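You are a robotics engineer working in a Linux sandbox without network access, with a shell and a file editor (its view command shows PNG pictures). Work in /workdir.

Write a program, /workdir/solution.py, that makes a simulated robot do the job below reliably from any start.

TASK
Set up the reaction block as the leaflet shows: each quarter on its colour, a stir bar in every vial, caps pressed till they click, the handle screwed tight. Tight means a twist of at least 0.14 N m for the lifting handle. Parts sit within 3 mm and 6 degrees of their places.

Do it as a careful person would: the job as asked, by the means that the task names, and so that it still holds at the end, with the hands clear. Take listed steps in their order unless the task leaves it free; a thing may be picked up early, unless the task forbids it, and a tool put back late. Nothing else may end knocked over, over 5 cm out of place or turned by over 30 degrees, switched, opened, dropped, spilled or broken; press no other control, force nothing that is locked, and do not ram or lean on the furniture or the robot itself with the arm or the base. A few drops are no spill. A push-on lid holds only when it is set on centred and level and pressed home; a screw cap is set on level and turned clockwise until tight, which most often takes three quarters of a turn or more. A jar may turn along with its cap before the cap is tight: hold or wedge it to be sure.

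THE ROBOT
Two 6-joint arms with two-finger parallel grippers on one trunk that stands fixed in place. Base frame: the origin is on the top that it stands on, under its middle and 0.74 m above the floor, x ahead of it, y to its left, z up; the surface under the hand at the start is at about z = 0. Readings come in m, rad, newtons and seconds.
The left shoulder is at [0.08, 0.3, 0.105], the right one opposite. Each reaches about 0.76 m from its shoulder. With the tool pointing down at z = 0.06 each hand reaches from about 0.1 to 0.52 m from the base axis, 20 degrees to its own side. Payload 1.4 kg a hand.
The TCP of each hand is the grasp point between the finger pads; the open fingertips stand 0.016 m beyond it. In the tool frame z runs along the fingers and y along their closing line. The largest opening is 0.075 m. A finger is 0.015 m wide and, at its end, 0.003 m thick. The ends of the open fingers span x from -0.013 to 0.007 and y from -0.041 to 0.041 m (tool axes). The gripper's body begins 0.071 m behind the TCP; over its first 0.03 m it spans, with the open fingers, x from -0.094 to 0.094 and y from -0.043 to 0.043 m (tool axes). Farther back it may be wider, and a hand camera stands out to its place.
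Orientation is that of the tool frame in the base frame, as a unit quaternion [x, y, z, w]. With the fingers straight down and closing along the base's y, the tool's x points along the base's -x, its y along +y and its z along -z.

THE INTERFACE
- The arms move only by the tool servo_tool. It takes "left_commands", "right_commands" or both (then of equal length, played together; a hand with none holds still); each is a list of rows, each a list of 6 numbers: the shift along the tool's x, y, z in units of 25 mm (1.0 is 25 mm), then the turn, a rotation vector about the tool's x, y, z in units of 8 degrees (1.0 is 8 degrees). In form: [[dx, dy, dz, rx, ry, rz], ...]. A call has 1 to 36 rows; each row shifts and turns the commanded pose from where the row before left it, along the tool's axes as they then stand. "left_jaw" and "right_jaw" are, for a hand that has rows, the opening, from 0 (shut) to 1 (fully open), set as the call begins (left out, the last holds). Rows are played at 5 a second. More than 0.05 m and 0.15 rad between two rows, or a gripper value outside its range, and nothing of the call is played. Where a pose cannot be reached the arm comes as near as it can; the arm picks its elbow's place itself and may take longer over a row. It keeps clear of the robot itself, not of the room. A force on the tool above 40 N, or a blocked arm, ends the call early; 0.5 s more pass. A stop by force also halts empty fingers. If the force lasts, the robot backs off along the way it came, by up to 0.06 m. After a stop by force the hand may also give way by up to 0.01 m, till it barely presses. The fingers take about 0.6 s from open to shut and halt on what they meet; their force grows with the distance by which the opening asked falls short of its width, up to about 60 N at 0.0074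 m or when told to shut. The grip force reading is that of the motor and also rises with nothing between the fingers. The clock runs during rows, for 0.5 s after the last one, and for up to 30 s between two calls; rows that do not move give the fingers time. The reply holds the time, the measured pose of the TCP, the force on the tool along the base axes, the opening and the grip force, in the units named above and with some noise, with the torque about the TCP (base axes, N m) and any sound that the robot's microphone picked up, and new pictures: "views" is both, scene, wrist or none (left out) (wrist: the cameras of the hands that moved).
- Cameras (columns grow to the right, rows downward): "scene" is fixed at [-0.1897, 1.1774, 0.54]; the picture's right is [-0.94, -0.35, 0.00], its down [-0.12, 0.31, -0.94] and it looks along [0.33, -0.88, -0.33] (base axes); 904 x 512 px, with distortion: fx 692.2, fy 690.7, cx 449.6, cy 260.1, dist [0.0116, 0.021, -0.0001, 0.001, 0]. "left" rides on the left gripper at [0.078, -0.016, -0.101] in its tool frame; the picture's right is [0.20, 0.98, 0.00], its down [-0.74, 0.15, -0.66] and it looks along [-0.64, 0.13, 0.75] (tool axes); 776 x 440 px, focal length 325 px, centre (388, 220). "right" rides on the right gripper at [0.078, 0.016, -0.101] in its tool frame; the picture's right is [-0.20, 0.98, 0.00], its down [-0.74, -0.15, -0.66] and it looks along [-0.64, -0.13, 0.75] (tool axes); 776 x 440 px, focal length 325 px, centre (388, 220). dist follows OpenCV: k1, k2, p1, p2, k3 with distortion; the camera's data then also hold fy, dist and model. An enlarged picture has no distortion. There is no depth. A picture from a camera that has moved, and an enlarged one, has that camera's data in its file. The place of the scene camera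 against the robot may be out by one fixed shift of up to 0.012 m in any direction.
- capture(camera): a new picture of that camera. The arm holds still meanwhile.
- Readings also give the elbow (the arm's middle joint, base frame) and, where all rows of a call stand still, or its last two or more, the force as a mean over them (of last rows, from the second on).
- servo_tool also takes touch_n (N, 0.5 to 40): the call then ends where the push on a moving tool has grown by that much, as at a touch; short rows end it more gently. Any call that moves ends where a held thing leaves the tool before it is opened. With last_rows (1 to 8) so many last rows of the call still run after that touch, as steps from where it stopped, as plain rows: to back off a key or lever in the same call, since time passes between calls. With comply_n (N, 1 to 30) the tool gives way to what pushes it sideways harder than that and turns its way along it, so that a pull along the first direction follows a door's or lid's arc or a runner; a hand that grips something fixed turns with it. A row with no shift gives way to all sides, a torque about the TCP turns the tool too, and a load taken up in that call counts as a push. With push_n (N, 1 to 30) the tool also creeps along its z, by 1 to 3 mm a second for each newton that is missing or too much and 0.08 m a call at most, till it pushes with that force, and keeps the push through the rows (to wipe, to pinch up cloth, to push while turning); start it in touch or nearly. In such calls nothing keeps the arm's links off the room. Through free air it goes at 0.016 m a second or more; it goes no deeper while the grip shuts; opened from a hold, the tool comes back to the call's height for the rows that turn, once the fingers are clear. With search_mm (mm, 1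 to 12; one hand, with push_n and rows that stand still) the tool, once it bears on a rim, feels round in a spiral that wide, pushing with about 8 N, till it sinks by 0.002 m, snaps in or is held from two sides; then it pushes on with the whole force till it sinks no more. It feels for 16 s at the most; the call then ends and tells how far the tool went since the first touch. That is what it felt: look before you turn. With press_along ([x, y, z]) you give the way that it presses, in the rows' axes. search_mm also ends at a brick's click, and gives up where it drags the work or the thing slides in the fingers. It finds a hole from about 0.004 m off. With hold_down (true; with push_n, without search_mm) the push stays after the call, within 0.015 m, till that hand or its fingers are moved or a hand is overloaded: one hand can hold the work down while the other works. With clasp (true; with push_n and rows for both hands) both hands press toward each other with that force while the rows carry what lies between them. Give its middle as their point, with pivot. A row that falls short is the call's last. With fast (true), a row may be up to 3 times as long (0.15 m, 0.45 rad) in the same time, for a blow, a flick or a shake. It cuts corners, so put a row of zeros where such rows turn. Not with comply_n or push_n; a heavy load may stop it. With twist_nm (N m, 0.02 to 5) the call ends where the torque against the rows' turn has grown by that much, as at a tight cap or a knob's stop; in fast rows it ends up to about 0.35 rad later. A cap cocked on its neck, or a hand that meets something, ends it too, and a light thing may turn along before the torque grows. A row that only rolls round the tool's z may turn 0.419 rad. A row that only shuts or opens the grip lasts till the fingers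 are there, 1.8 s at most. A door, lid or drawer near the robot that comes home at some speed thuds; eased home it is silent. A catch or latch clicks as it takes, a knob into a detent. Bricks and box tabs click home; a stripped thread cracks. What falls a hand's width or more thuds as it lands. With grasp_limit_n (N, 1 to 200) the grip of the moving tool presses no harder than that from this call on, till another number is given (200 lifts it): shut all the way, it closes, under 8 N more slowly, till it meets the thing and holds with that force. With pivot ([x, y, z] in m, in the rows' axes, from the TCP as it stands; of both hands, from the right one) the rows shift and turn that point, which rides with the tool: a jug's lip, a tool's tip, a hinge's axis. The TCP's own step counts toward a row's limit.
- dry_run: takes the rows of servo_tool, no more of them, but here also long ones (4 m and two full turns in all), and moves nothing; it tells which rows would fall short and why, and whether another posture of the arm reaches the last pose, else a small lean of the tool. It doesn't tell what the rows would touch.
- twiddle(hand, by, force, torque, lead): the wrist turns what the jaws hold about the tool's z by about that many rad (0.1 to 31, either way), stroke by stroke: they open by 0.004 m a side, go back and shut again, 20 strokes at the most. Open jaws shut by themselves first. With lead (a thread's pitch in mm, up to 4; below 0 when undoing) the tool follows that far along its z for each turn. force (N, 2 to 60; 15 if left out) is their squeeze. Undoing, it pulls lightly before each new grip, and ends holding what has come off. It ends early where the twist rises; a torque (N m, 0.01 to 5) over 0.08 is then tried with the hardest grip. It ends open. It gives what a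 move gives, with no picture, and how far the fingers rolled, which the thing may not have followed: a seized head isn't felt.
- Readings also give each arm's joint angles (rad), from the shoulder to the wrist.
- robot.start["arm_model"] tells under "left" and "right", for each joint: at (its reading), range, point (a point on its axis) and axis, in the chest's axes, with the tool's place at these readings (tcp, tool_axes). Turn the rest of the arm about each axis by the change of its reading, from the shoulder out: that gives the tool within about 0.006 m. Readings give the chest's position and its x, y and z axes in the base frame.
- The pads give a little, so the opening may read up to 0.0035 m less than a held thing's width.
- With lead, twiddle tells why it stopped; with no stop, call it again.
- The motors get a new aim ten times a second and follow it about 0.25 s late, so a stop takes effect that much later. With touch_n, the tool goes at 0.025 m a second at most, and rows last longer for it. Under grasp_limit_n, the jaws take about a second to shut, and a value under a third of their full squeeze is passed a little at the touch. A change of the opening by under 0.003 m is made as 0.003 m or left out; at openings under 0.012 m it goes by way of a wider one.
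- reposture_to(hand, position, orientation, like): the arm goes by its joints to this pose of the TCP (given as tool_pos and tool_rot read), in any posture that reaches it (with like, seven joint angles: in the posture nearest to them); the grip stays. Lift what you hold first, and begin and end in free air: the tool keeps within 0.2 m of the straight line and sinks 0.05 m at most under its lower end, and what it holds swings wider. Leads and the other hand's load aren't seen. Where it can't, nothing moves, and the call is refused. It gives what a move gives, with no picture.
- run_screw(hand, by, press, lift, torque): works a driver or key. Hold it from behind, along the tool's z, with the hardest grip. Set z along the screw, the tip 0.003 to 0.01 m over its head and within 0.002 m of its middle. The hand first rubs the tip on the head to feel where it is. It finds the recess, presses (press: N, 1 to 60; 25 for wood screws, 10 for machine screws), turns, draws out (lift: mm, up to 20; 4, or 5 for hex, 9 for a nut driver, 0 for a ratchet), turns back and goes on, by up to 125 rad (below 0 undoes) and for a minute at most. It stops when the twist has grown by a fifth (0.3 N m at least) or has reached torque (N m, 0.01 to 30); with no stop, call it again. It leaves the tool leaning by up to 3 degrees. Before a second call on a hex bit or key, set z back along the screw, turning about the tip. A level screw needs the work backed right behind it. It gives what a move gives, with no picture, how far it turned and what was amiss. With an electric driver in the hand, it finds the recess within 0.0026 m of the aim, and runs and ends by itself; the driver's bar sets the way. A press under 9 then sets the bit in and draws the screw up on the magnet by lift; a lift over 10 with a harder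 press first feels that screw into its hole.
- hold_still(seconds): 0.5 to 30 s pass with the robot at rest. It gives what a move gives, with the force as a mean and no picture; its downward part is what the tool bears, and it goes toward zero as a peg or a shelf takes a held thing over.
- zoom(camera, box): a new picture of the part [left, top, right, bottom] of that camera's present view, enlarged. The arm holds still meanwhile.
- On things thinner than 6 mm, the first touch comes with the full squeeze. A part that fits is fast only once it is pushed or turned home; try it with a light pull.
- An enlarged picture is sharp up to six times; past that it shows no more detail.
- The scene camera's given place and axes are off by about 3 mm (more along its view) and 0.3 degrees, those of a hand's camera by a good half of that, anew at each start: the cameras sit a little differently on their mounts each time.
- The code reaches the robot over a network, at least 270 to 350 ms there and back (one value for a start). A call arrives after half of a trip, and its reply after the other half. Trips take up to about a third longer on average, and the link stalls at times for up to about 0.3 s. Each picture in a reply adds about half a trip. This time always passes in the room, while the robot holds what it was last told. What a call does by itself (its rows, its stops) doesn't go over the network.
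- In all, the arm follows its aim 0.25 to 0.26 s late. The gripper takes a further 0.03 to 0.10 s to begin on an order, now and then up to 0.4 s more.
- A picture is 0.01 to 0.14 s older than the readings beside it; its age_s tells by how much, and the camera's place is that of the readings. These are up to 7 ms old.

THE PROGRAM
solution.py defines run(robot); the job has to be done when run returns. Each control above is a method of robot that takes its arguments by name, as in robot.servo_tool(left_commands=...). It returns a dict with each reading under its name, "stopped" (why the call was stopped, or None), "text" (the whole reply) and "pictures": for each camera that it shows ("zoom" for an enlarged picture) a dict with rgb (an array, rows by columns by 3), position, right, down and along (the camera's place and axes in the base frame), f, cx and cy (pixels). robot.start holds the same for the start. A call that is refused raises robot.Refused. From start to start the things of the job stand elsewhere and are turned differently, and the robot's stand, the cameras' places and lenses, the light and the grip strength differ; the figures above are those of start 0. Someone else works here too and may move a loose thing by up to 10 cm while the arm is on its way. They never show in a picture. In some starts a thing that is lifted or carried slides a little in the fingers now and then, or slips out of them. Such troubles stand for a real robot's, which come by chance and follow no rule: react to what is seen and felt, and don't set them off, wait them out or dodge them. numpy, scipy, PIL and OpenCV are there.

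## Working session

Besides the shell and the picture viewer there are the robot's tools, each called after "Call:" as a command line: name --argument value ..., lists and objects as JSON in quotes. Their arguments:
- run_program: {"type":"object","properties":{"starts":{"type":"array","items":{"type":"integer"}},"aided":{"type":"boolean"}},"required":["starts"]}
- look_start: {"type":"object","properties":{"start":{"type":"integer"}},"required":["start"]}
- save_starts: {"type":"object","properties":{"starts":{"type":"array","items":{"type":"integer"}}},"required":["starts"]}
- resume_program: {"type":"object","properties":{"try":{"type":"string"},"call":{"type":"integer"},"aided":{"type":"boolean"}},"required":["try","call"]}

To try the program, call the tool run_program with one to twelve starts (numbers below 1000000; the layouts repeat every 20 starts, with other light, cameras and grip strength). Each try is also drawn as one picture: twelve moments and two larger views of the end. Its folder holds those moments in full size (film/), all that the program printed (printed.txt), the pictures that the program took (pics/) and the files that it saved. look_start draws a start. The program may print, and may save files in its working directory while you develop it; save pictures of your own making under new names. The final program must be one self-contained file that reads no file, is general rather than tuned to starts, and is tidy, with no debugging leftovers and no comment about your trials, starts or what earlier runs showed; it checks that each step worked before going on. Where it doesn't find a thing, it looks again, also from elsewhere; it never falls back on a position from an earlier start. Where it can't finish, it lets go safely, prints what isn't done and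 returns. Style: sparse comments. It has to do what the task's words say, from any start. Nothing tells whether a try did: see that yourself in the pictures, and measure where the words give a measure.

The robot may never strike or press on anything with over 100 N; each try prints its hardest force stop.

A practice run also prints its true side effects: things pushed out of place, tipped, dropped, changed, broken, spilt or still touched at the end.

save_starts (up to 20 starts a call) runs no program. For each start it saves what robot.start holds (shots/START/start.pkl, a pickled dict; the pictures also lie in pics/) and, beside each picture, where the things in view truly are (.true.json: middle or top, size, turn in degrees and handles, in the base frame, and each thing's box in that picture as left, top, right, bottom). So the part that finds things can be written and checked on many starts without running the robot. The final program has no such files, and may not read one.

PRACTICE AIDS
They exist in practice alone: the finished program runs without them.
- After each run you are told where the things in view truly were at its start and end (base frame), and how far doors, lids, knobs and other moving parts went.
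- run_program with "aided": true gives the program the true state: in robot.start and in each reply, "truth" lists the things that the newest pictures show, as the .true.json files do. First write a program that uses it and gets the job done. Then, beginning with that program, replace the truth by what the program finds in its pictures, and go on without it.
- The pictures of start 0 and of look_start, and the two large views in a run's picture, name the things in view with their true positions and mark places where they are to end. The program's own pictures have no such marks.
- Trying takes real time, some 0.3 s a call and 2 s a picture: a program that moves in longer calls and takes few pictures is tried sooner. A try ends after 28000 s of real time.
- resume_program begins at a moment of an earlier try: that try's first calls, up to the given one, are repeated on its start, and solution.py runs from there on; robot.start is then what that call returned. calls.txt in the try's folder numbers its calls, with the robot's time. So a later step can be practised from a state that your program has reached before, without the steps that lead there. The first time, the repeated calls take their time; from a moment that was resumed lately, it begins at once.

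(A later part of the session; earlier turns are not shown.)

```bash
cd /workdir && cat src/d_fit.py src/e_arm.py src/dbg.py
```

```text
HUES = {"red": 0, "orange": 24, "yellow": 46, "green": 134, "blue": 222, "teal": 165}


def hsv(rgb):
    flat = np.asarray(rgb, np.float32).reshape(-1, 1, 3) / 255
    return cv2.cvtColor(flat, cv2.COLOR_RGB2HSV).reshape(np.shape(rgb))


def ramp(x, zero, one):
    return np.clip((x - zero) / (one - zero), 0, 1)


def likeness(rgb, paint):
    h, s, v = np.moveaxis(hsv(rgb), -1, 0)
    if paint in HUES:
        wide = 2.0 if paint in ("green", "blue") else 1.0
        return ramp(abs((h - HUES[paint] + 180) % 360 - 180), 16 * wide, 8 * wide) * ramp(s, 0.3, 0.45) * ramp(v, 0.03, 0.08)
    if paint == "white":
        return ramp(s, 0.3, 0.18) * ramp(v, 0.2, 0.35)
    if paint == "black":
        return ramp(v, 0.4, 0.25)
    return ramp(s, 0.5, 0.3)


def contrast(inner, outer, paint):
    """How much the step between two colours looks like the border of a face with that paint."""
    step = (inner - outer) / (40 + (inner + outer).mean(-1, keepdims=True) / 2)
    lighter = step.mean(-1)
    size = abs(lighter) + 1.5 * norm(step - lighter[..., None])
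    if paint == "label":
        return np.maximum(lighter, 0) / (abs(lighter) + 0.08) * likeness(inner, "white")
    if paint == "band":
        return size / (size + 0.12) * likeness(inner, "white") * (0.6 + 0.4 * (lighter > 0))
    return size / (size + 0.15) * (0.7 if paint == "glass" else likeness(inner, paint))


def hidden(P, eye, blockers):
    way = unit(eye - P)
    out = np.zeros(len(P), bool)
    steps = np.r_[np.arange(0.0015, 0.07, 0.002), np.arange(0.07, 0.16, 0.004)]
    for shape, T in blockers:
        middle = put(T, shape.middle) - P
        near = np.flatnonzero(~out & (norm(np.cross(middle, way)) < shape.bound))
        if len(near):
            Q = put(inv(T), (P[near, None] + way[near, None] * steps[:, None]).reshape(-1, 3))
            out[near] = shape.hides(Q).reshape(len(near), -1).any(1)
    return out


class Trace:
    """The edges of one part that one view can show."""

    def __init__(self, view, part, others=()):
        self.view, self.part = view, part
        T = part.pose_in(view)
        edges = part.shape.edges(put(inv(T), view.eye))
        P, along, inward = (np.concatenate([e[k] for e in edges]) for k in range(3))
        paint = np.concatenate([[e[3]] * len(e[0]) for e in edges])
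        keep = view.open_at(view.pixel(put(T, P)))
        keep[keep] = ~hidden(put(T, P[keep]), view.eye, [(p.shape, p.pose_in(view)) for p in {part, *others}])
        self.P, self.along, self.inward, self.paint = P[keep], along[keep], inward[keep], paint[keep]

    def project(self):
        view, T = self.view, self.part.pose_in(self.view)
        self.world = put(T, self.P)
        self.uv = view.pixel(self.world)
        self.scale = view.f / np.maximum(put(view.back, self.world)[:, 2], 0.02)

    def search(self, reach):
        self.project()
        view, T = self.view, self.part.pose_in(self.view)
        tangent = unit(view.pixel(put(T, self.P + 1e-4 * self.along)) - self.uv)
        normal = tangent[:, ::-1] * [1, -1]
        side = ((view.pixel(put(T, self.P + 1e-4 * self.inward)) - self.uv) * normal).sum(1)
        self.normal = normal * np.where(side < 0, -1, 1)[:, None]
        width = np.maximum(reach * self.scale, 1.5)
        k = np.arange(-10, 11)
        step = np.maximum(width / 5, 0.7)
        spots = self.uv[:, None] + self.normal[:, None] * (step[:, None] * k)[..., None]
        colours = sum(view.sample(spots + tangent[:, None] * t) for t in (-2, 0, 2)) / 3
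        strength = np.zeros((len(spots), len(k) - 2))
        for paint in set(self.paint):
            i = self.paint == paint
            strength[i] = contrast(colours[i, 2:], colours[i, :-2], paint)
        strength *= view.open_at(spots[:, 2:]) & view.open_at(spots[:, :-2])
        slope = norm(colours[:, 2:] - colours[:, :-2]) + 1e-3
        peak = (slope[:, 1:-1] >= slope[:, 2:]) & (slope[:, 1:-1] >= slope[:, :-2])
        strength = strength[:, 1:-1] * peak
        best = (strength * np.exp(-0.5 * (step[:, None] * k[2:-2] / width[:, None]) ** 2)).argmax(1)
        rows = np.arange(len(best))
        a, b, c = (slope[rows, best + j] for j in range(3))
        offset = step * (k[2:-2][best] + np.clip((a - c) / np.minimum(2 * (a + c - 2 * b), -1e-6), -0.5, 0.5))
        self.found, self.strength = self.uv + self.normal * offset[:, None], strength[rows, best]

    def misfit(self):
        """Distances (m) from the edges found, and the directions in which they were measured."""
        self.project()
        view = self.view
        lean = -((self.uv - view.centre) * self.normal).sum(1) / view.f
        return ((self.found - self.uv) * self.normal).sum(1) / self.scale, np.c_[self.normal, lean] @ view.cam[:3, :3].T

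    def agreement(self):
        error = self.misfit()[0]
        return ramp(self.strength, 0.08, 0.3) * (abs(error) < 0.0004 + 0.7 / self.scale)


def lever(direction, P, origin):
    return np.c_[direction, np.cross(P - origin, direction)]


def adjust(views, parts, others=(), reach=0.004, loose=(0.0007, 0.15 * DEG)):
    """Moves parts and cameras, each as far as its doubt allows, till model edges lie on picture edges."""
    things = [*parts, *views]
    slot = {t: slice(6 * k, 6 * k + 6) for k, t in enumerate(things)}
    prior = np.zeros((6 * len(things),) * 2)
    for t in things:
        prior[slot[t], slot[t]] = np.linalg.inv(t.doubt) if t in parts else np.diag(np.repeat(loose, 3) ** -2.0)
    x = np.concatenate([p.strayed() for p in parts] + [np.zeros(6 * len(views))])
    traces = []
    for k, width in enumerate(np.geomspace(reach, 0.0003, 7)):
        if k in (0, 2, 4):
            traces = [t for t in (Trace(v, p, [*parts, *others]) for v in views for p in parts) if len(t.P)]
        for t in traces:
            t.search(width)
        for shrink in (1.0, 0.6, 0.4):
            H, g = prior.copy(), -prior @ x
            for t in traces:
                error, direction = t.misfit()
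                noise = np.hypot(0.0002, 0.6 / t.scale)
                weight = t.strength / (noise ** 2 + (width / 4) ** 2) / (1 + (error / (shrink * width + noise)) ** 2) ** 2
                J = np.zeros((len(error), len(x)))
                J[:, slot[t.part]] = lever(direction, t.world, t.part.pose_in(t.view)[:3, 3])
                if t.part.holder is not t.view.arm:
                    J[:, slot[t.view]] = -lever(direction, t.world, t.view.eye)
                H += J.T @ (J * weight[:, None])
                g += J.T @ (weight * error)
            d = np.linalg.solve(H, g)
            x += d
            for t in things:
                t.nudge(d[slot[t]])
    spread = np.linalg.inv(H)
    for p in parts:
        votes = np.concatenate([t.agreement() for t in traces if t.part is p] + [[]])
        p.points, p.match, p.spread = len(votes), votes.sum() / (len(votes) + 3), spread[slot[p], slot[p]]
    for v in views:
        v.spread, v.traces = spread[slot[v], slot[v]], [t for t in traces if t.view is v]


DOWN, CLOCKWISE = -np.eye(6)[[2, 5]]
# Doubt about each joint's zero, its sag under gravity and its play, and about the camera's mount.
MODEL_DOUBT = np.r_[[3 * DEG] * 6, np.array([1e-4, 0.04, 0.04, 0.15, 0.4, 0.2]) * DEG, np.array([0.06] + [0.03] * 5) * DEG,
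                    [0.0015] * 3, [0.25 * DEG] * 3]
MODEL_USUAL = np.r_[np.zeros(6), np.array([0, 0.07, 0.04, 0.3, 0.7, 0.3]) * DEG, np.array([0.12] + [0.03] * 5) * DEG, np.zeros(6)]


def torques(base, q, point, wrench):
    """What a force and a torque at that point do to each joint."""
    upper, fore, wrist, tool = links(base, q)
    yaw_point = put(wrist, EX * WRIST)
    points = np.array([base, upper[:3, 3], fore[:3, 3], wrist[:3, 3], yaw_point, yaw_point])
    axes = np.array([EZ, upper[:3, 1], upper[:3, 1], upper[:3, 1], wrist[:3, 2], tool[:3, 2]])
    return ((np.cross(np.asarray(point)[..., None, :] - points, wrench[:3]) + wrench[3:]) * axes).sum(-1)


def gravity_torques(base, q):
    upper, fore, wrist, tool = links(base, q)
    centres = [(upper + fore)[:3, 3] / 2, (fore + wrist)[:3, 3] / 2, put(wrist, EX * WRIST), put(tool, np.array([-0.035, 0, -0.09]))]
    masses = np.array([1.2, 1.0, 0.5, 0.9])[:, None] * (np.arange(6) <= np.array([1, 2, 3, 5])[:, None])
    return (masses * torques(base, q, centres, 9.8 * DOWN)).sum(0)


class Model:
    """Where the hand and its camera truly are, given what the motors read."""

    def __init__(self, name, start):
        self.name, self.side = name, 1 if name == "left" else -1
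        self.base = np.array([0.06, 0.3 * self.side, 0])
        self.mount = pose([0.0776, -0.016 * self.side, -0.101], about(2, (90 - 11.72 * self.side) * DEG) @ about(0, -41.07 * DEG))
        self.params, self.link, self.drift, self.balance = MODEL_USUAL.copy(), None, np.zeros(6), np.ones(3, np.float32)
        self.read(start)
        picture = start["pictures"][name]
        self.optics, view = (picture["f"], picture["cx"], picture["cy"]), View(picture, self)
        fingers = np.median(view.smooth[cv2.erode(np.uint8(~view.free), np.ones((15, 15))) > 0], axis=0) + 1
        self.balance = np.float32(fingers.mean() / fingers)

    def read(self, reply):
        a = reply[self.name + "_joint angles"]
        self.q = np.array([-self.side * a[0], a[1], a[3], a[4], self.side * (a[5] - np.pi / 2), -self.side * a[6]])
        self.link = self.q if self.link is None else np.clip(self.link, self.q - 0.002, self.q + 0.002)
        self.gap = reply[self.name + "_finger_gap"]
        self.wrench = np.r_[reply[self.name + "_force"], reply[self.name + "_wrist_torque"]]

    def joints(self):
        return self.q, gravity_torques(self.base, self.q), (self.q - self.link) / 0.002

    def true_angles(self, joints):
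        q, torque, play = joints
        return q + self.params[:6] + self.params[6:12] * torque - self.params[12:18] * play + self.drift

    def true_pose(self, joints):
        return forward(self.base, self.true_angles(joints))

    @property
    def angles(self):
        return self.true_angles(self.joints())

    @property
    def tool(self):
        return forward(self.base, self.angles)

    @property
    def lens(self):
        return nudged(self.mount, self.params[18:])


def calibrate(arms, stirrer, sightings):
    """Fits both arms' models and the stirrer's place to the camera poses that were measured against the stirrer."""
    start, n = stirrer.T, len(MODEL_USUAL)
    doubt = np.r_[MODEL_DOUBT, MODEL_DOUBT, 0.1, 0.1, 0.001, 0.1 * DEG, 0.1 * DEG, 1.0]

    def misfit(x):
        for k, arm in enumerate(arms):
            arm.params = MODEL_USUAL + (x * doubt)[k * n:k * n + n]
        stirrer.T = nudged(start, (x * doubt)[-6:])
        return np.array([weight @ change(arm.true_pose(joints) @ arm.lens, stirrer.T @ seen) for arm, joints, seen, weight in sightings])

    x = np.r_[np.concatenate([arm.params - MODEL_USUAL for arm in arms]), np.zeros(6)] / doubt
    for scale in (30, 10, 4, 4):
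        r = misfit(x)
        trust = 1 / np.sqrt(1 + (norm(r) / scale) ** 2)[:, None]
        J = np.array([((misfit(x + 1e-4 * e) - r) * trust).ravel() / 1e-4 for e in np.eye(len(x))]).T
        x = x - np.linalg.solve(J.T @ J + np.eye(len(x)), J.T @ (r * trust).ravel() + x)
    return norm(misfit(x))


def sighting(view, stirrer):
    noise = view.spread * 2 + np.diag(np.repeat([0.0004, 0.08 * DEG], 3) ** 2)
    return view.arm, view.joints, inv(stirrer.T) @ view.cam, np.linalg.inv(np.linalg.cholesky(noise))


FRICTION = np.array([4.7, 8.5, 9.2, 6.5, 4, 4.7]) * 1e-3
LEAST_MOVE = np.array([0.8, 0.8, 0.9, 1.3, 1.8, 4]) * 1e-3
STIFFNESS = np.array([80, 80, 80, 10, 10, 10])
OPEN = 0.075


class Trouble(Exception):
    pass


class Slipped(Trouble):
    pass


def eased(length, step):
    """Marks along a way, with the steps short at its start and shorter still at its end."""
    for n in itertools.count(1):
        steps = np.minimum(step, np.minimum(0.014 * np.arange(1, n + 1), 0.003 * 2.3 ** np.arange(n)[::-1].clip(0, 9)))
        if steps.sum() >= length:
            return np.r_[0, np.cumsum(steps)] * length / steps.sum()


class Arm(Model):
    """Moves along paths of true joint angles, and learns how far its joints trail their commands."""

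    def __init__(self, cell, name):
        super().__init__(name, cell.robot.start)
        self.cell, self.held, self.jaw, self.stopped, self.heard = cell, None, OPEN, None, ""
        self.command, self.strain, self.sag, self.friction = self.q.copy(), 0, np.array([0, 0, -0.002, 0, 0, 0]), FRICTION.copy()

    def motor_angles(self, q):
        return q - self.params[:6] - self.params[6:12] * gravity_torques(self.base, q - self.params[:6]) - self.drift

    def leeway(self, q):
        return leeway(q - self.params[:6]) - 0.02

    def give(self, q, wrench, point=np.zeros(3)):
        """How far the joints yield when that point of the tool's frame exerts this force and torque."""
        return torques(self.base, q, put(forward(self.base, q), point), wrench) / STIFFNESS

    def play(self, commands, jaw=None, **options):
        if jaw is not None:
            self.jaw, options[self.name + "_jaw"] = jaw, float(np.clip(jaw / OPEN, 0, 1))
        self.heard = ""
        for k in range(0, len(commands), 36):
            steps = forward(self.base, np.vstack([self.command, commands[k:k + 36]]))
            rows = [[*map(float, np.r_[D[:3, 3] / 0.025, turn_of(D[:3, :3]) / (8 * DEG)])] for D in inv(steps[:-1]) @ steps[1:]]
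            reply = self.cell.call("servo_tool", **{self.name + "_commands": rows}, **options)
            self.command, self.stopped = commands[k:k + 36][-1], reply["stopped"]
            self.heard += reply["text"].lower()
            if self.stopped:
                log('STOPPED', self.stopped)
                self.command, self.strain = self.q + self.sag, 0
                break
        if self.held and self.gap < self.held_gap - 0.005:
            raise Slipped("a part slipped out of the fingers")

    def bear(self, q, strain, step=0.006):
        """Commands these motor angles and some more, whether or not the arm can follow."""
        command, self.strain = q + self.sag + strain, strain
        d = change(*forward(self.base, np.array([self.command, command])))
        self.play(np.linspace(self.command, command, 2 + int(max(norm(d[:3]), 0.25 * norm(d[3:])) / step))[1:])

    def follow(self, path, step=0.035, free=True, push=0, **options):
        path = np.vstack([self.angles, path])
        tools = forward(self.base, path)
        turns = Rotation.from_matrix(inv(tools[:-1])[:, :3, :3] @ tools[1:, :3, :3]).magnitude()
        effort = np.maximum.reduce([norm(np.diff(tools[:, :3, 3], axis=0)), turns * 0.28, abs(np.diff(path, axis=0)).max(1) * 0.28])
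        time = np.r_[0, np.cumsum(effort + 1e-9)]
        ticks = eased(time[-1], step)
        path = np.array([np.interp(ticks, time, column) for column in path.T]).T
        commands, command, rest, sense = [], self.command - self.strain, path[0], np.zeros(6)
        for q in path[1:]:
            moves = abs(q - rest) > LEAST_MOVE
            sense, rest = np.where(moves, np.sign(q - rest), sense), np.where(moves, q, rest)
            command = np.where(moves, self.motor_angles(q) + self.sag + sense * (self.friction + self.params[12:18]), command)
            self.strain = self.give(q, push * DOWN, self.held.local[:3, 3]) if push else 0
            commands.append(command + self.strain)
        self.play(np.array(commands), **options)
        if free and not self.stopped:
            self.learn(sense)

    def glide(self, T, step=0.012, **options):
        start = self.tool
        d = change(start, T)
        shares = np.linspace(0, 1, 2 + int(max(norm(d[:3]) / 0.005, norm(d[3:]) / 0.03)))[1:]
        self.follow(inverse(self.base, np.array([nudged(start, d * s) for s in shares])), step, **options)

    def miss(self, T, point):
        """How far a point of the tool's frame is from where it would be with the tool at T."""
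        return put(self.tool, point) - put(T, point)

    def settle(self, T, point=np.zeros(3), within=0.0006):
        for _ in range(3):
            if norm(self.miss(T, point) * [1, 1, 0.6]) > within:
                self.glide(T)

    def relax(self):
        self.bear(self.q, 0, 0.012)

    def grip(self, opening, **options):
        self.play(self.command[None], opening, **options)

    def align(self, view):
        self.drift = self.drift + inverse(self.base, view.tool) - self.true_angles(view.joints)

    def learn(self, sense):
        trail = self.command - self.q - self.sag
        self.command = self.command - (trail - np.clip(trail, -FRICTION - 0.015, FRICTION + 0.015))
        surplus = np.clip(trail - sense * self.friction, -0.005, 0.005) * abs(sense)
        self.sag += 0.5 * surplus
        self.friction = np.clip(self.friction + 0.15 * sense * surplus, 0.5 * FRICTION, 1.6 * FRICTION)


import pickle, os, time, traceback
class Recorder:
    def __init__(s, robot):
        globals()['REC']=s; s.clock=0; s.r=robot; s.start=robot.start; s.Refused=robot.Refused; s.n=0; s.f=open('rec.pkl','wb'); s.keep('start',{},robot.start)
    def keep(s,name,k,r):
        pics={}
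        if r.get('truth') and r.get('pictures'): s.true=r['truth']
        for c,p in (r.get('pictures') or {}).items():
            pics[c]={a:b for a,b in p.items() if a!='rgb'}
            pics[c]['png']=cv2.imencode('.webp',p['rgb'][...,::-1],[cv2.IMWRITE_WEBP_QUALITY,101])[1] if False else cv2.imencode('.png',p['rgb'][...,::-1],[cv2.IMWRITE_PNG_COMPRESSION,1])[1]
        pickle.dump((s.n,name,k,{a:b for a,b in r.items() if a!='pictures'},pics),s.f); s.f.flush()
    true=[]
    def nearest(s,part):
        key={'Ring':'ring','Quarter':part.shape.paint+' q','Handle':'handle','Vial':'glass','Cap':'cap','Probe':'probe','Bar':'bar','Stirrer':'stirrer'}[type(part.shape).__name__]
        T=[t for t in s.true if key in t['name']]
        return min(T,key=lambda t:norm(np.array(t['centre'])-part.middle)) if T else None
    def truth(s,part):
        t=s.nearest(part)
        return t and (t['centre'],t['tilt'])
    def __getattr__(s,name):
        def f(**k):
            s.n+=1
            try: r=getattr(s.r,name)(**k)
            except s.Refused as e:
                s.keep(name,k,{'refused':str(e)}); raise
            s.clock=r.get('clock',s.clock); s.keep(name,k,r); return r
        return f
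def log(*a):
    with np.printoptions(precision=3,suppress=True,linewidth=200), open('log.txt','a') as f: print('[%d %.0f cpu%.0f]'%(REC.n,REC.clock,time.process_time()),*[round(float(x),4) if isinstance(x,(float,np.floating)) else x for x in a],file=f)
def tr(part,ref=None):
    def err(p):
        t=REC.nearest(p)
        c=put(p.T,np.array([-.022,0,.059])) if isinstance(p.shape,Stirrer) else put(p.T,about(2,np.pi/4).T@np.array([.0314,.0314,.017])-EX*PITCH_CIRCLE) if isinstance(p.shape,Quarter) else p.middle
        return (np.array(t['centre'])-c,t['tilt']) if t else (np.zeros(3)*np.nan,-1)
    e,t=err(part)
    return 'TR %s tilt %d/%.0f'%(np.round((e-(err(ref)[0] if ref else 0))*1e3,1),t,np.degrees(tilt_of(part.T)))
def dump(tag,x):
    os.makedirs('dump',exist_ok=True);pickle.dump(x,open('dump/%04d_%s.pkl'%(REC.n,tag),'wb'))
def shot(v,tag):
    im=v.smooth.copy()
    for t in getattr(v,'traces',[]):
        for uv,o in zip(t.uv,t.agreement()): cv2.circle(im,tuple(np.round(np.clip(uv,-999,9999)*16).astype(int)),20,(0,255,0) if o>.5 else (255,0,255),-1,cv2.LINE_AA,4)
    os.makedirs('shot',exist_ok=True);cv2.imwrite('shot/%04d_%s.jpg'%(REC.n,tag.replace(' ','')),im[...,::-1],[cv2.IMWRITE_JPEG_QUALITY,90])
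class _P(pickle.Pickler):
    def persistent_id(s,o):
        if isinstance(o,Recorder): return 'robot'
        if isinstance(o,type) and globals().get(o.__name__) is o and o.__module__==Part.__module__: return o.__name__
class _U(pickle.Unpickler):
    def persistent_load(s,k): return globals().get('REC') if k=='robot' else globals()[k]
def checkpoint(job):
    v,job.views=job.views,[]
    os.makedirs('state',exist_ok=True)
    with open('state/%04d.pkl'%REC.n,'wb') as f: _P(f).dump(job)
    job.views=v
```

```bash
cd /workdir && cat src/f_room.py src/h_cell.py 
```

```text
def finger_points():
    points = []
    for z in np.array([16, 13, 10, 6, 2, -3, -8, -14, -21, -29, -38, -47, -57, -71]) * 1e-3:
        back, thick = (np.interp(-z, -FINGER[:, 0], FINGER[:, k]) for k in (1, 2))
        points += [grid(np.linspace(back, FINGER_EDGE, 2 + int((FINGER_EDGE - back) / (0.006 - z / 7))), (0, thick), [z])]
    return np.vstack(points)


def barrel(r, centres, R=np.eye(3), n=8):
    return (np.array(centres)[:, None] + r * heading(np.arange(n) * 2 * np.pi / n) @ R.T).reshape(-1, 3)


FINGER_POINTS = finger_points()
BODY_POINTS = np.vstack([grid(np.linspace(-0.094, 0.009, 8), np.linspace(-0.043, 0.043, 7), [-0.071]),
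                         grid(np.linspace(-0.094, 0.009, 4), (-0.043, 0.043), [-0.09]),
                         barrel(0.03, [[-0.044, 0, z] for z in (-0.115, -0.14, -0.165, -0.19)])])
CAMERA_POINTS = np.vstack([grid((0.064, 0.079, 0.094), (-0.031, -0.016, 0), (-0.087, -0.102, -0.118)), grid((0.025, 0.045), (-0.02, 0), (-0.095, -0.115))])
WRIST_POINTS = np.vstack([grid((0.013, 0.05, 0.1), (-0.03, 0.03), (0.03, 0.1)), barrel(0.035, [[0, -0.035, 0], [0, 0.035, 0]], about(0, np.pi / 2), 6)])
FORE_POINTS = barrel(0.032, [[x, 0, 0.06] for x in (0.06, 0.11, 0.16, 0.2)], about(1, np.pi / 2), 6)
FAR = 0.03
FLOOR_GRID = grid(np.arange(0.06, 0.66, 0.004), np.arange(-0.6, 0.68, 0.004), [0])
HIGH_POSTURE = [-0.2, 1.45, 1.3, 0]


def hand_points(arm, gap):
    finger = FINGER_POINTS + np.asarray(gap)[..., None, None] * EY / 2
    rest = np.vstack([BODY_POINTS, CAMERA_POINTS * [1, arm.side, 1]])
    return np.concatenate([finger, finger * [1, -1, 1], np.broadcast_to(rest, finger.shape[:-2] + rest.shape)], -2)


@functools.lru_cache(None)
def skin(shape):
    P = np.vstack([e[0] for eye in heading(np.arange(3.0)) for e in shape.edges(eye)])
    return P[np.unique(np.round(P / 0.005), axis=0, return_index=True)[1]]


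class Room:
    """Everything known to stand about, and the ways between."""

    def __init__(self):
        self.parts, self.ground = [], 0.105
        self.fixtures = [Part(Post(0.06, 0.08), pose()), Part(Post(0.045, 0.6), pose())]
        self.fixtures += [Part(Post(0.05, 0.15), pose([0.06, y, 0])) for y in (-0.3, 0.3)]

    def obstacles(self, skip=()):
        return [p for p in self.parts + self.fixtures if p not in skip and not p.holder]

    def distance(self, P, skip=(), floor=None):
        """How far each set of points (..., n, 3) keeps from everything, counted up to FAR."""
        sets = P.reshape((-1,) + P.shape[-2:])
        low, high = sets.min(1), sets.max(1)
        out = np.minimum(low[:, 2] - (self.ground if floor is None else floor), FAR)
        for part in self.obstacles(skip):
            middle, reach = put(part.T, part.shape.middle), part.shape.bound + FAR
            rows = np.flatnonzero((norm(np.clip(middle, low, high) - middle) < reach) & (out > -0.004))
            if len(rows):
                D = sets[rows] - middle
                i, j = np.nonzero(np.einsum("ijk,ijk->ij", D, D) < reach ** 2)
                np.minimum.at(out, rows[i], part.shape.distance(D[i, j] @ part.T[:3, :3] + part.shape.middle))
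        return out.reshape(P.shape[:-2])

    def clearance(self, arm, q, gap, load=None, skip=(), floor=None):
        upper, fore, wrist, tool = links(arm.base, q)
        hand = hand_points(arm, gap) if load is None else np.vstack([hand_points(arm, gap), load])
        hand = put(tool, hand)
        own = put(inv(upper), hand[..., ::3, :])
        own = tube(own, 0, 0.04, 0, UPPER).min(-1)
        return np.minimum(own, self.distance(np.concatenate([hand, put(wrist, WRIST_POINTS), put(fore, FORE_POINTS)], -2), skip, floor))

    def lowest(self, arm, q, gap):
        return put(forward(arm.base, q), hand_points(arm, gap))[..., 2].min(-1)

    def free_spots(self, parts):
        """Level places on the table or a board, clear of everything, some for one arm and some for the other."""
        size, (bare, height) = max(parts[0].shape.outer + 0.004, 0.024), self.level
        P = (FLOOR_GRID + height[:, None] * EZ)[(bare > size) & (abs(FLOOR_GRID[:, 1]) < 0.5) & (FLOOR_GRID[:, 0] > 0.1)]
        body = barrel(size, [EZ * 0.02, EZ * 0.05])
        clear = self.distance(P[:, None] + np.vstack([body, EZ * 0.02]), parts if len(parts) == 1 else (), -1)
        P, clear = P[clear > 0.012], clear[clear > 0.012]
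        reach = np.array([abs(radius(P - arm.base) - 0.3) for arm in self.arms])
        out = []
        for worry in [reach.max(0), reach[0], reach[1]] * 2 + [reach.max(0)] * 2:
            crowded = sum(ramp(radius(P - p), 0.09, 0.04) for p in out)
            if len(P):
                out.append(P[(np.maximum(worry, 0.03) - 3 * clear + crowded).argmin()])
        return np.reshape(out, (-1, 3))

    def surplus(self, arm, corners, gap, load):
        """A path through the corners, and by how much it is clearer than it needs to be."""
        path = np.vstack([np.linspace(a, b, 2 + int(abs(b - a).max() / 0.02)) for a, b in zip(corners, corners[1:])])
        clear = self.clearance(arm, path, gap, load)
        run = np.r_[0, np.cumsum(norm(np.diff(forward(arm.base, path)[:, :3, 3], axis=0)))]
        wanted = np.minimum(0.02, np.minimum(min(clear[0], 0.005) + 0.1 * run, min(clear[-1], 0.005) + 0.1 * (run[-1] - run)))
        return (clear - wanted).min(), path

    def escape(self, arm, q, gap, load):
        """A place a little way off in the open, which the hand reaches from q in a straight move."""
        tool = forward(arm.base, q)
        ways = grid(np.arange(12) * 30 * DEG, np.array([5, 30, 60]) * DEG)
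        ways = np.vstack([heading(ways[:, 0]) * np.cos(ways[:, 1:]) + EZ * np.sin(ways[:, 1:]), EZ, -tool[:3, 2]]) * 0.07
        J = (forward(arm.base, q + 1e-4 * np.eye(6)[:3])[:, :3, 3] - tool[:3, 3]) / 1e-4
        ends = np.vstack([inverse(arm.base, shifted(np.tile(tool, (len(ways), 1, 1)), ways)),
                          q + np.c_[ways @ np.linalg.inv(J), 0 * ways]])
        ends = ends[(arm.leeway(ends) > min(arm.leeway(q), 0) - 1e-6) & (abs(ends - q).max(1) < 0.8)]
        if not len(ends):
            return q
        share = np.linspace(0.12, 1, 8)
        clear = self.clearance(arm, q + (ends - q)[:, None] * share[:, None], gap, load)
        height = forward(arm.base, ends)[:, 2, 3]
        return ends[((clear - 0.01 * share).min(1) + 0.1 * clear.mean(1) + 0.03 * height).argmax()]

    def route(self, arm, goal, gap, start=None):
        """A path to the goal: straight in joint space or, if need be, with the shoulder raised on the way."""
        start, best = arm.angles if start is None else start, (-np.inf, None)
        load = put(arm.held.local, skin(arm.held.shape)) if arm.held else None
        least = min(arm.leeway(start), arm.leeway(goal), 0) - 1e-6
        for cramped in (False, True):
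            ends = [self.escape(arm, q, gap, load) if cramped else q for q in (start, goal)]
            raised = [[q - [q[0] * swing, lift, 0, 0, 0, 0] for swing, lift in ((0, 0), (0, 0.12), (0, 0.25), (0, 0.45), (0.3, 0.25))]
                      + [np.r_[0.7 * q[0], HIGH_POSTURE, q[5]]] for q in ends]
            ways = [[raised[0][i], raised[1][j]] for i, j in sorted(itertools.product(range(6), repeat=2), key=sum)]
            for way in ways + [[raised[0][i], raised[0][5], raised[1][5], raised[1][i]] for i in (1, 2, 4)]:
                corners = [start, ends[0], *way, ends[1], goal]
                if arm.leeway(np.array(corners)).min() >= least:
                    best = max(best, self.surplus(arm, corners, gap, load), key=lambda b: b[0])
                    if best[0] > -0.001:
                        return best[1]
        return best[1] if best[0] > -0.008 else None


# Places from which each hand looks over the table: radius, azimuth, height, tilt, roll.
SURVEY = [(0.3, -3, 0.19, 12, 0), (0.3, -45, 0.2, 14, 0), (0.17, -42, 0.18, 7, 0), (0.2, 0, 0.175, 4, 90), (0.16, 0, 0.175, 5, 0),
          (0.2, 25, 0.175, 4, -90), (0.3, 35, 0.19, 12, 0), (0.17, 50, 0.18, 7, 0)]
PARK = (0.2, 40, 0.21, 18, 0)


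def stance(arm, r, azimuth, z, tilt, roll):
    p = arm.base + r * heading(np.array(arm.side * azimuth * DEG)) + z * EZ
    return inverse(arm.base, aimed(arm.base, p, tilt * DEG, arm.side * roll * DEG))


class Cell(Room):
    """The robot in its room: moving, looking, and learning its own errors."""

    def __init__(self, robot):
        super().__init__()
        self.robot, self.stirrer, self.views = robot, None, []
        self.arms = [Arm(self, "left"), Arm(self, "right")]

    def call(self, name, **arguments):
        try:
            reply = getattr(self.robot, name)(**arguments)
        except self.robot.Refused as refusal:
            raise Trouble(f"the robot refused: {refusal}")
        if "left_tool_pos" in reply:
            for arm in self.arms:
                arm.read(reply)
        return reply

    def way(self, arm, goal, jaw):
        for other in self.arms:
            if other is not arm and self.stirrer and abs(other.angles - stance(other, *PARK))[0] > 0.3:
                self.park(other)
        path = self.route(arm, goal, max(arm.gap, jaw or 0))
        if path is None:
            raise Trouble("no clear way")
        return path

    def move(self, arm, path, jaw=None):
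        arm.follow(path, jaw=jaw)
        if norm(arm.tool[:3, 3] - forward(arm.base, path[-1])[:3, 3]) > 0.02:
            raise Trouble("the arm fell short")

    def travel(self, arm, goal, jaw=None):
        self.move(arm, self.way(arm, goal, jaw), jaw)

    def park(self, arm):
        path = self.route(arm, stance(arm, *PARK), arm.gap)
        if path is None:
            raise Trouble("no clear way back")
        self.move(arm, path)

    def approach(self, arm, T, target, jaw=None):
        """Goes toward T, up to the last place at a safe distance that has the target in sight. Tells if there is one."""
        path = self.way(arm, inverse(arm.base, T), jaw)
        tools = forward(arm.base, path)
        Q = put(inv(tools @ arm.lens), target[None])[:, 0]
        seen = (abs(Q[:, 0]) < 0.9 * Q[:, 2]) & (Q[:, 1] > -0.55 * Q[:, 2]) & (Q[:, 1] < 0.15 * Q[:, 2])
        stops = np.flatnonzero(seen & (norm(tools[:, :3, 3] - T[:3, 3]) > 0.05) & (Q[:, 2] < 0.36))
        if len(stops):
            self.move(arm, path[:stops[-1] + 1], jaw)
        return len(stops) > 0

    def look(self, arm, points=None):
        """A picture from the hand, enlarged round the points if they are given."""
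        if points is not None:
            f, cx, cy = arm.optics
            Q = put(inv(arm.tool @ arm.lens), points)
            uv, size = Q[:, :2] / np.maximum(Q[:, 2:], 0.01) * f + [cx, cy], 2 * np.array([cx, cy])
            low, high = np.clip(uv.min(0), 0, size), np.clip(uv.max(0), 0, size)
            span = size * max(((high - low) / size).max(), 0.2)
            if span[0] < 0.9 * size[0]:
                corner = np.clip((low + high - span) / 2, 0, size - span)
                box = [int(x) for x in np.r_[corner, corner + span]]
                return View(self.call("zoom", camera=arm.name, box=box)["pictures"]["zoom"], arm)
        return View(self.call("capture", camera=arm.name)["pictures"][arm.name], arm)

    def viewpoints(self, arm, target, distances, margin, floor=None, ahead=25 * DEG):
        """Joint angles at which the hand's camera has the target well in sight, and the camera's places."""
        ways = grid(np.arange(0, 56, 5) * DEG, np.array([-105, -80, -40, 0, 40, 80, 105]) * DEG, np.array([-18, 0, 18]) * DEG, distances)
        tools = aimed(arm.base, target, *ways.T[:3])
        sight = arm.mount[:3, 3] + ways[:, 3:] * [-np.sin(ahead), 0.1 * arm.side, np.cos(ahead)]
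        tools = shifted(tools, -np.einsum("nij,nj->ni", tools[:, :3, :3], sight))
        q, eyes = inverse(arm.base, tools), (tools @ arm.mount)[:, :3, 3]
        keep = (arm.leeway(q) > 0.02) & (unit(eyes - target)[:, 2] > 0.42)
        keep[keep] = self.clearance(arm, q[keep], OPEN, floor=floor) >= margin
        return q[keep], eyes[keep]

    def survey(self):
        self.views = []
        for arm in self.arms:
            for place in SURVEY:
                self.travel(arm, stance(arm, *place), OPEN)
                self.views.append(self.look(arm))

    def find_stirrer(self):
        found = [(view.arm, dots[0]) for view in self.views for dots in [find_dots(view)] if dots]
        if not found:
            raise Trouble("the stirrer was not found")
        spots = np.array([T[:3, 3] for _, T in found])
        T = found[norm(spots[:, None] - spots).sum(1).argmin()][1]
        self.stirrer = Part(Stirrer(), T, doubts(1e-7, 1e-7))
        self.parts.append(self.stirrer)

    def sight_holder(self, arm, sightings):
        """Measures the hand's camera against the holder from several postures. Tells whether these agree."""
        stirrer, tried, count = self.stirrer, [], 0
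        while count < 5 and len(tried) < 10:
            middle = put(stirrer.T, EZ * FLOOR)
            q, eyes = self.viewpoints(arm, middle, (0.22, 0.26, 0.3), 0.025, 0.1 if count else 0.135)
            if not len(q):
                break
            novelty = norm((q[:, None] - np.reshape(tried, (-1, 6))) * [1, 2, 2, 1, 1, 0.5]).min(1, initial=9)
            steep = unit(eyes - middle)[:, 2]
            tried.append(q[(novelty + steep if count else np.minimum(novelty, 0.5) + steep - abs(q[:, 4:]).sum(1)).argmax()])
            if self.route(arm, tried[-1], OPEN) is None:
                continue
            self.travel(arm, tried[-1])
            for points in [middle + barrel(0.075, [0 * EZ])][:count] + [None]:
                view = self.look(arm, points)
                if measure_camera(view, stirrer):
                    sightings.append(sighting(view, stirrer))
                    count += 1
                    misfit = calibrate(self.arms, stirrer, sightings)
                    log('cal', arm.name, stirrer.match, stirrer.points, misfit.max())
                    if misfit.max() > 9 and count > 1:
                        return False
                    break
        return count >= 3

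    def learn_arms(self):
        for _ in range(4):
            sightings = []
            if all(self.sight_holder(arm, sightings) for arm in self.arms):
                break
            for arm in self.arms:
                arm.params = MODEL_USUAL.copy()
            if sightings:
                arm, joints, seen, _ = sightings[-1]
                T = arm.true_pose(joints) @ arm.lens @ inv(seen)
                self.stirrer.T = pose(put(T, FLOOR * EZ) * [1, 1, 0], about(2, yaw_of(T)))
        else:
            raise Trouble("the holder could not be measured")
        for view in self.views:
            view.update()
```

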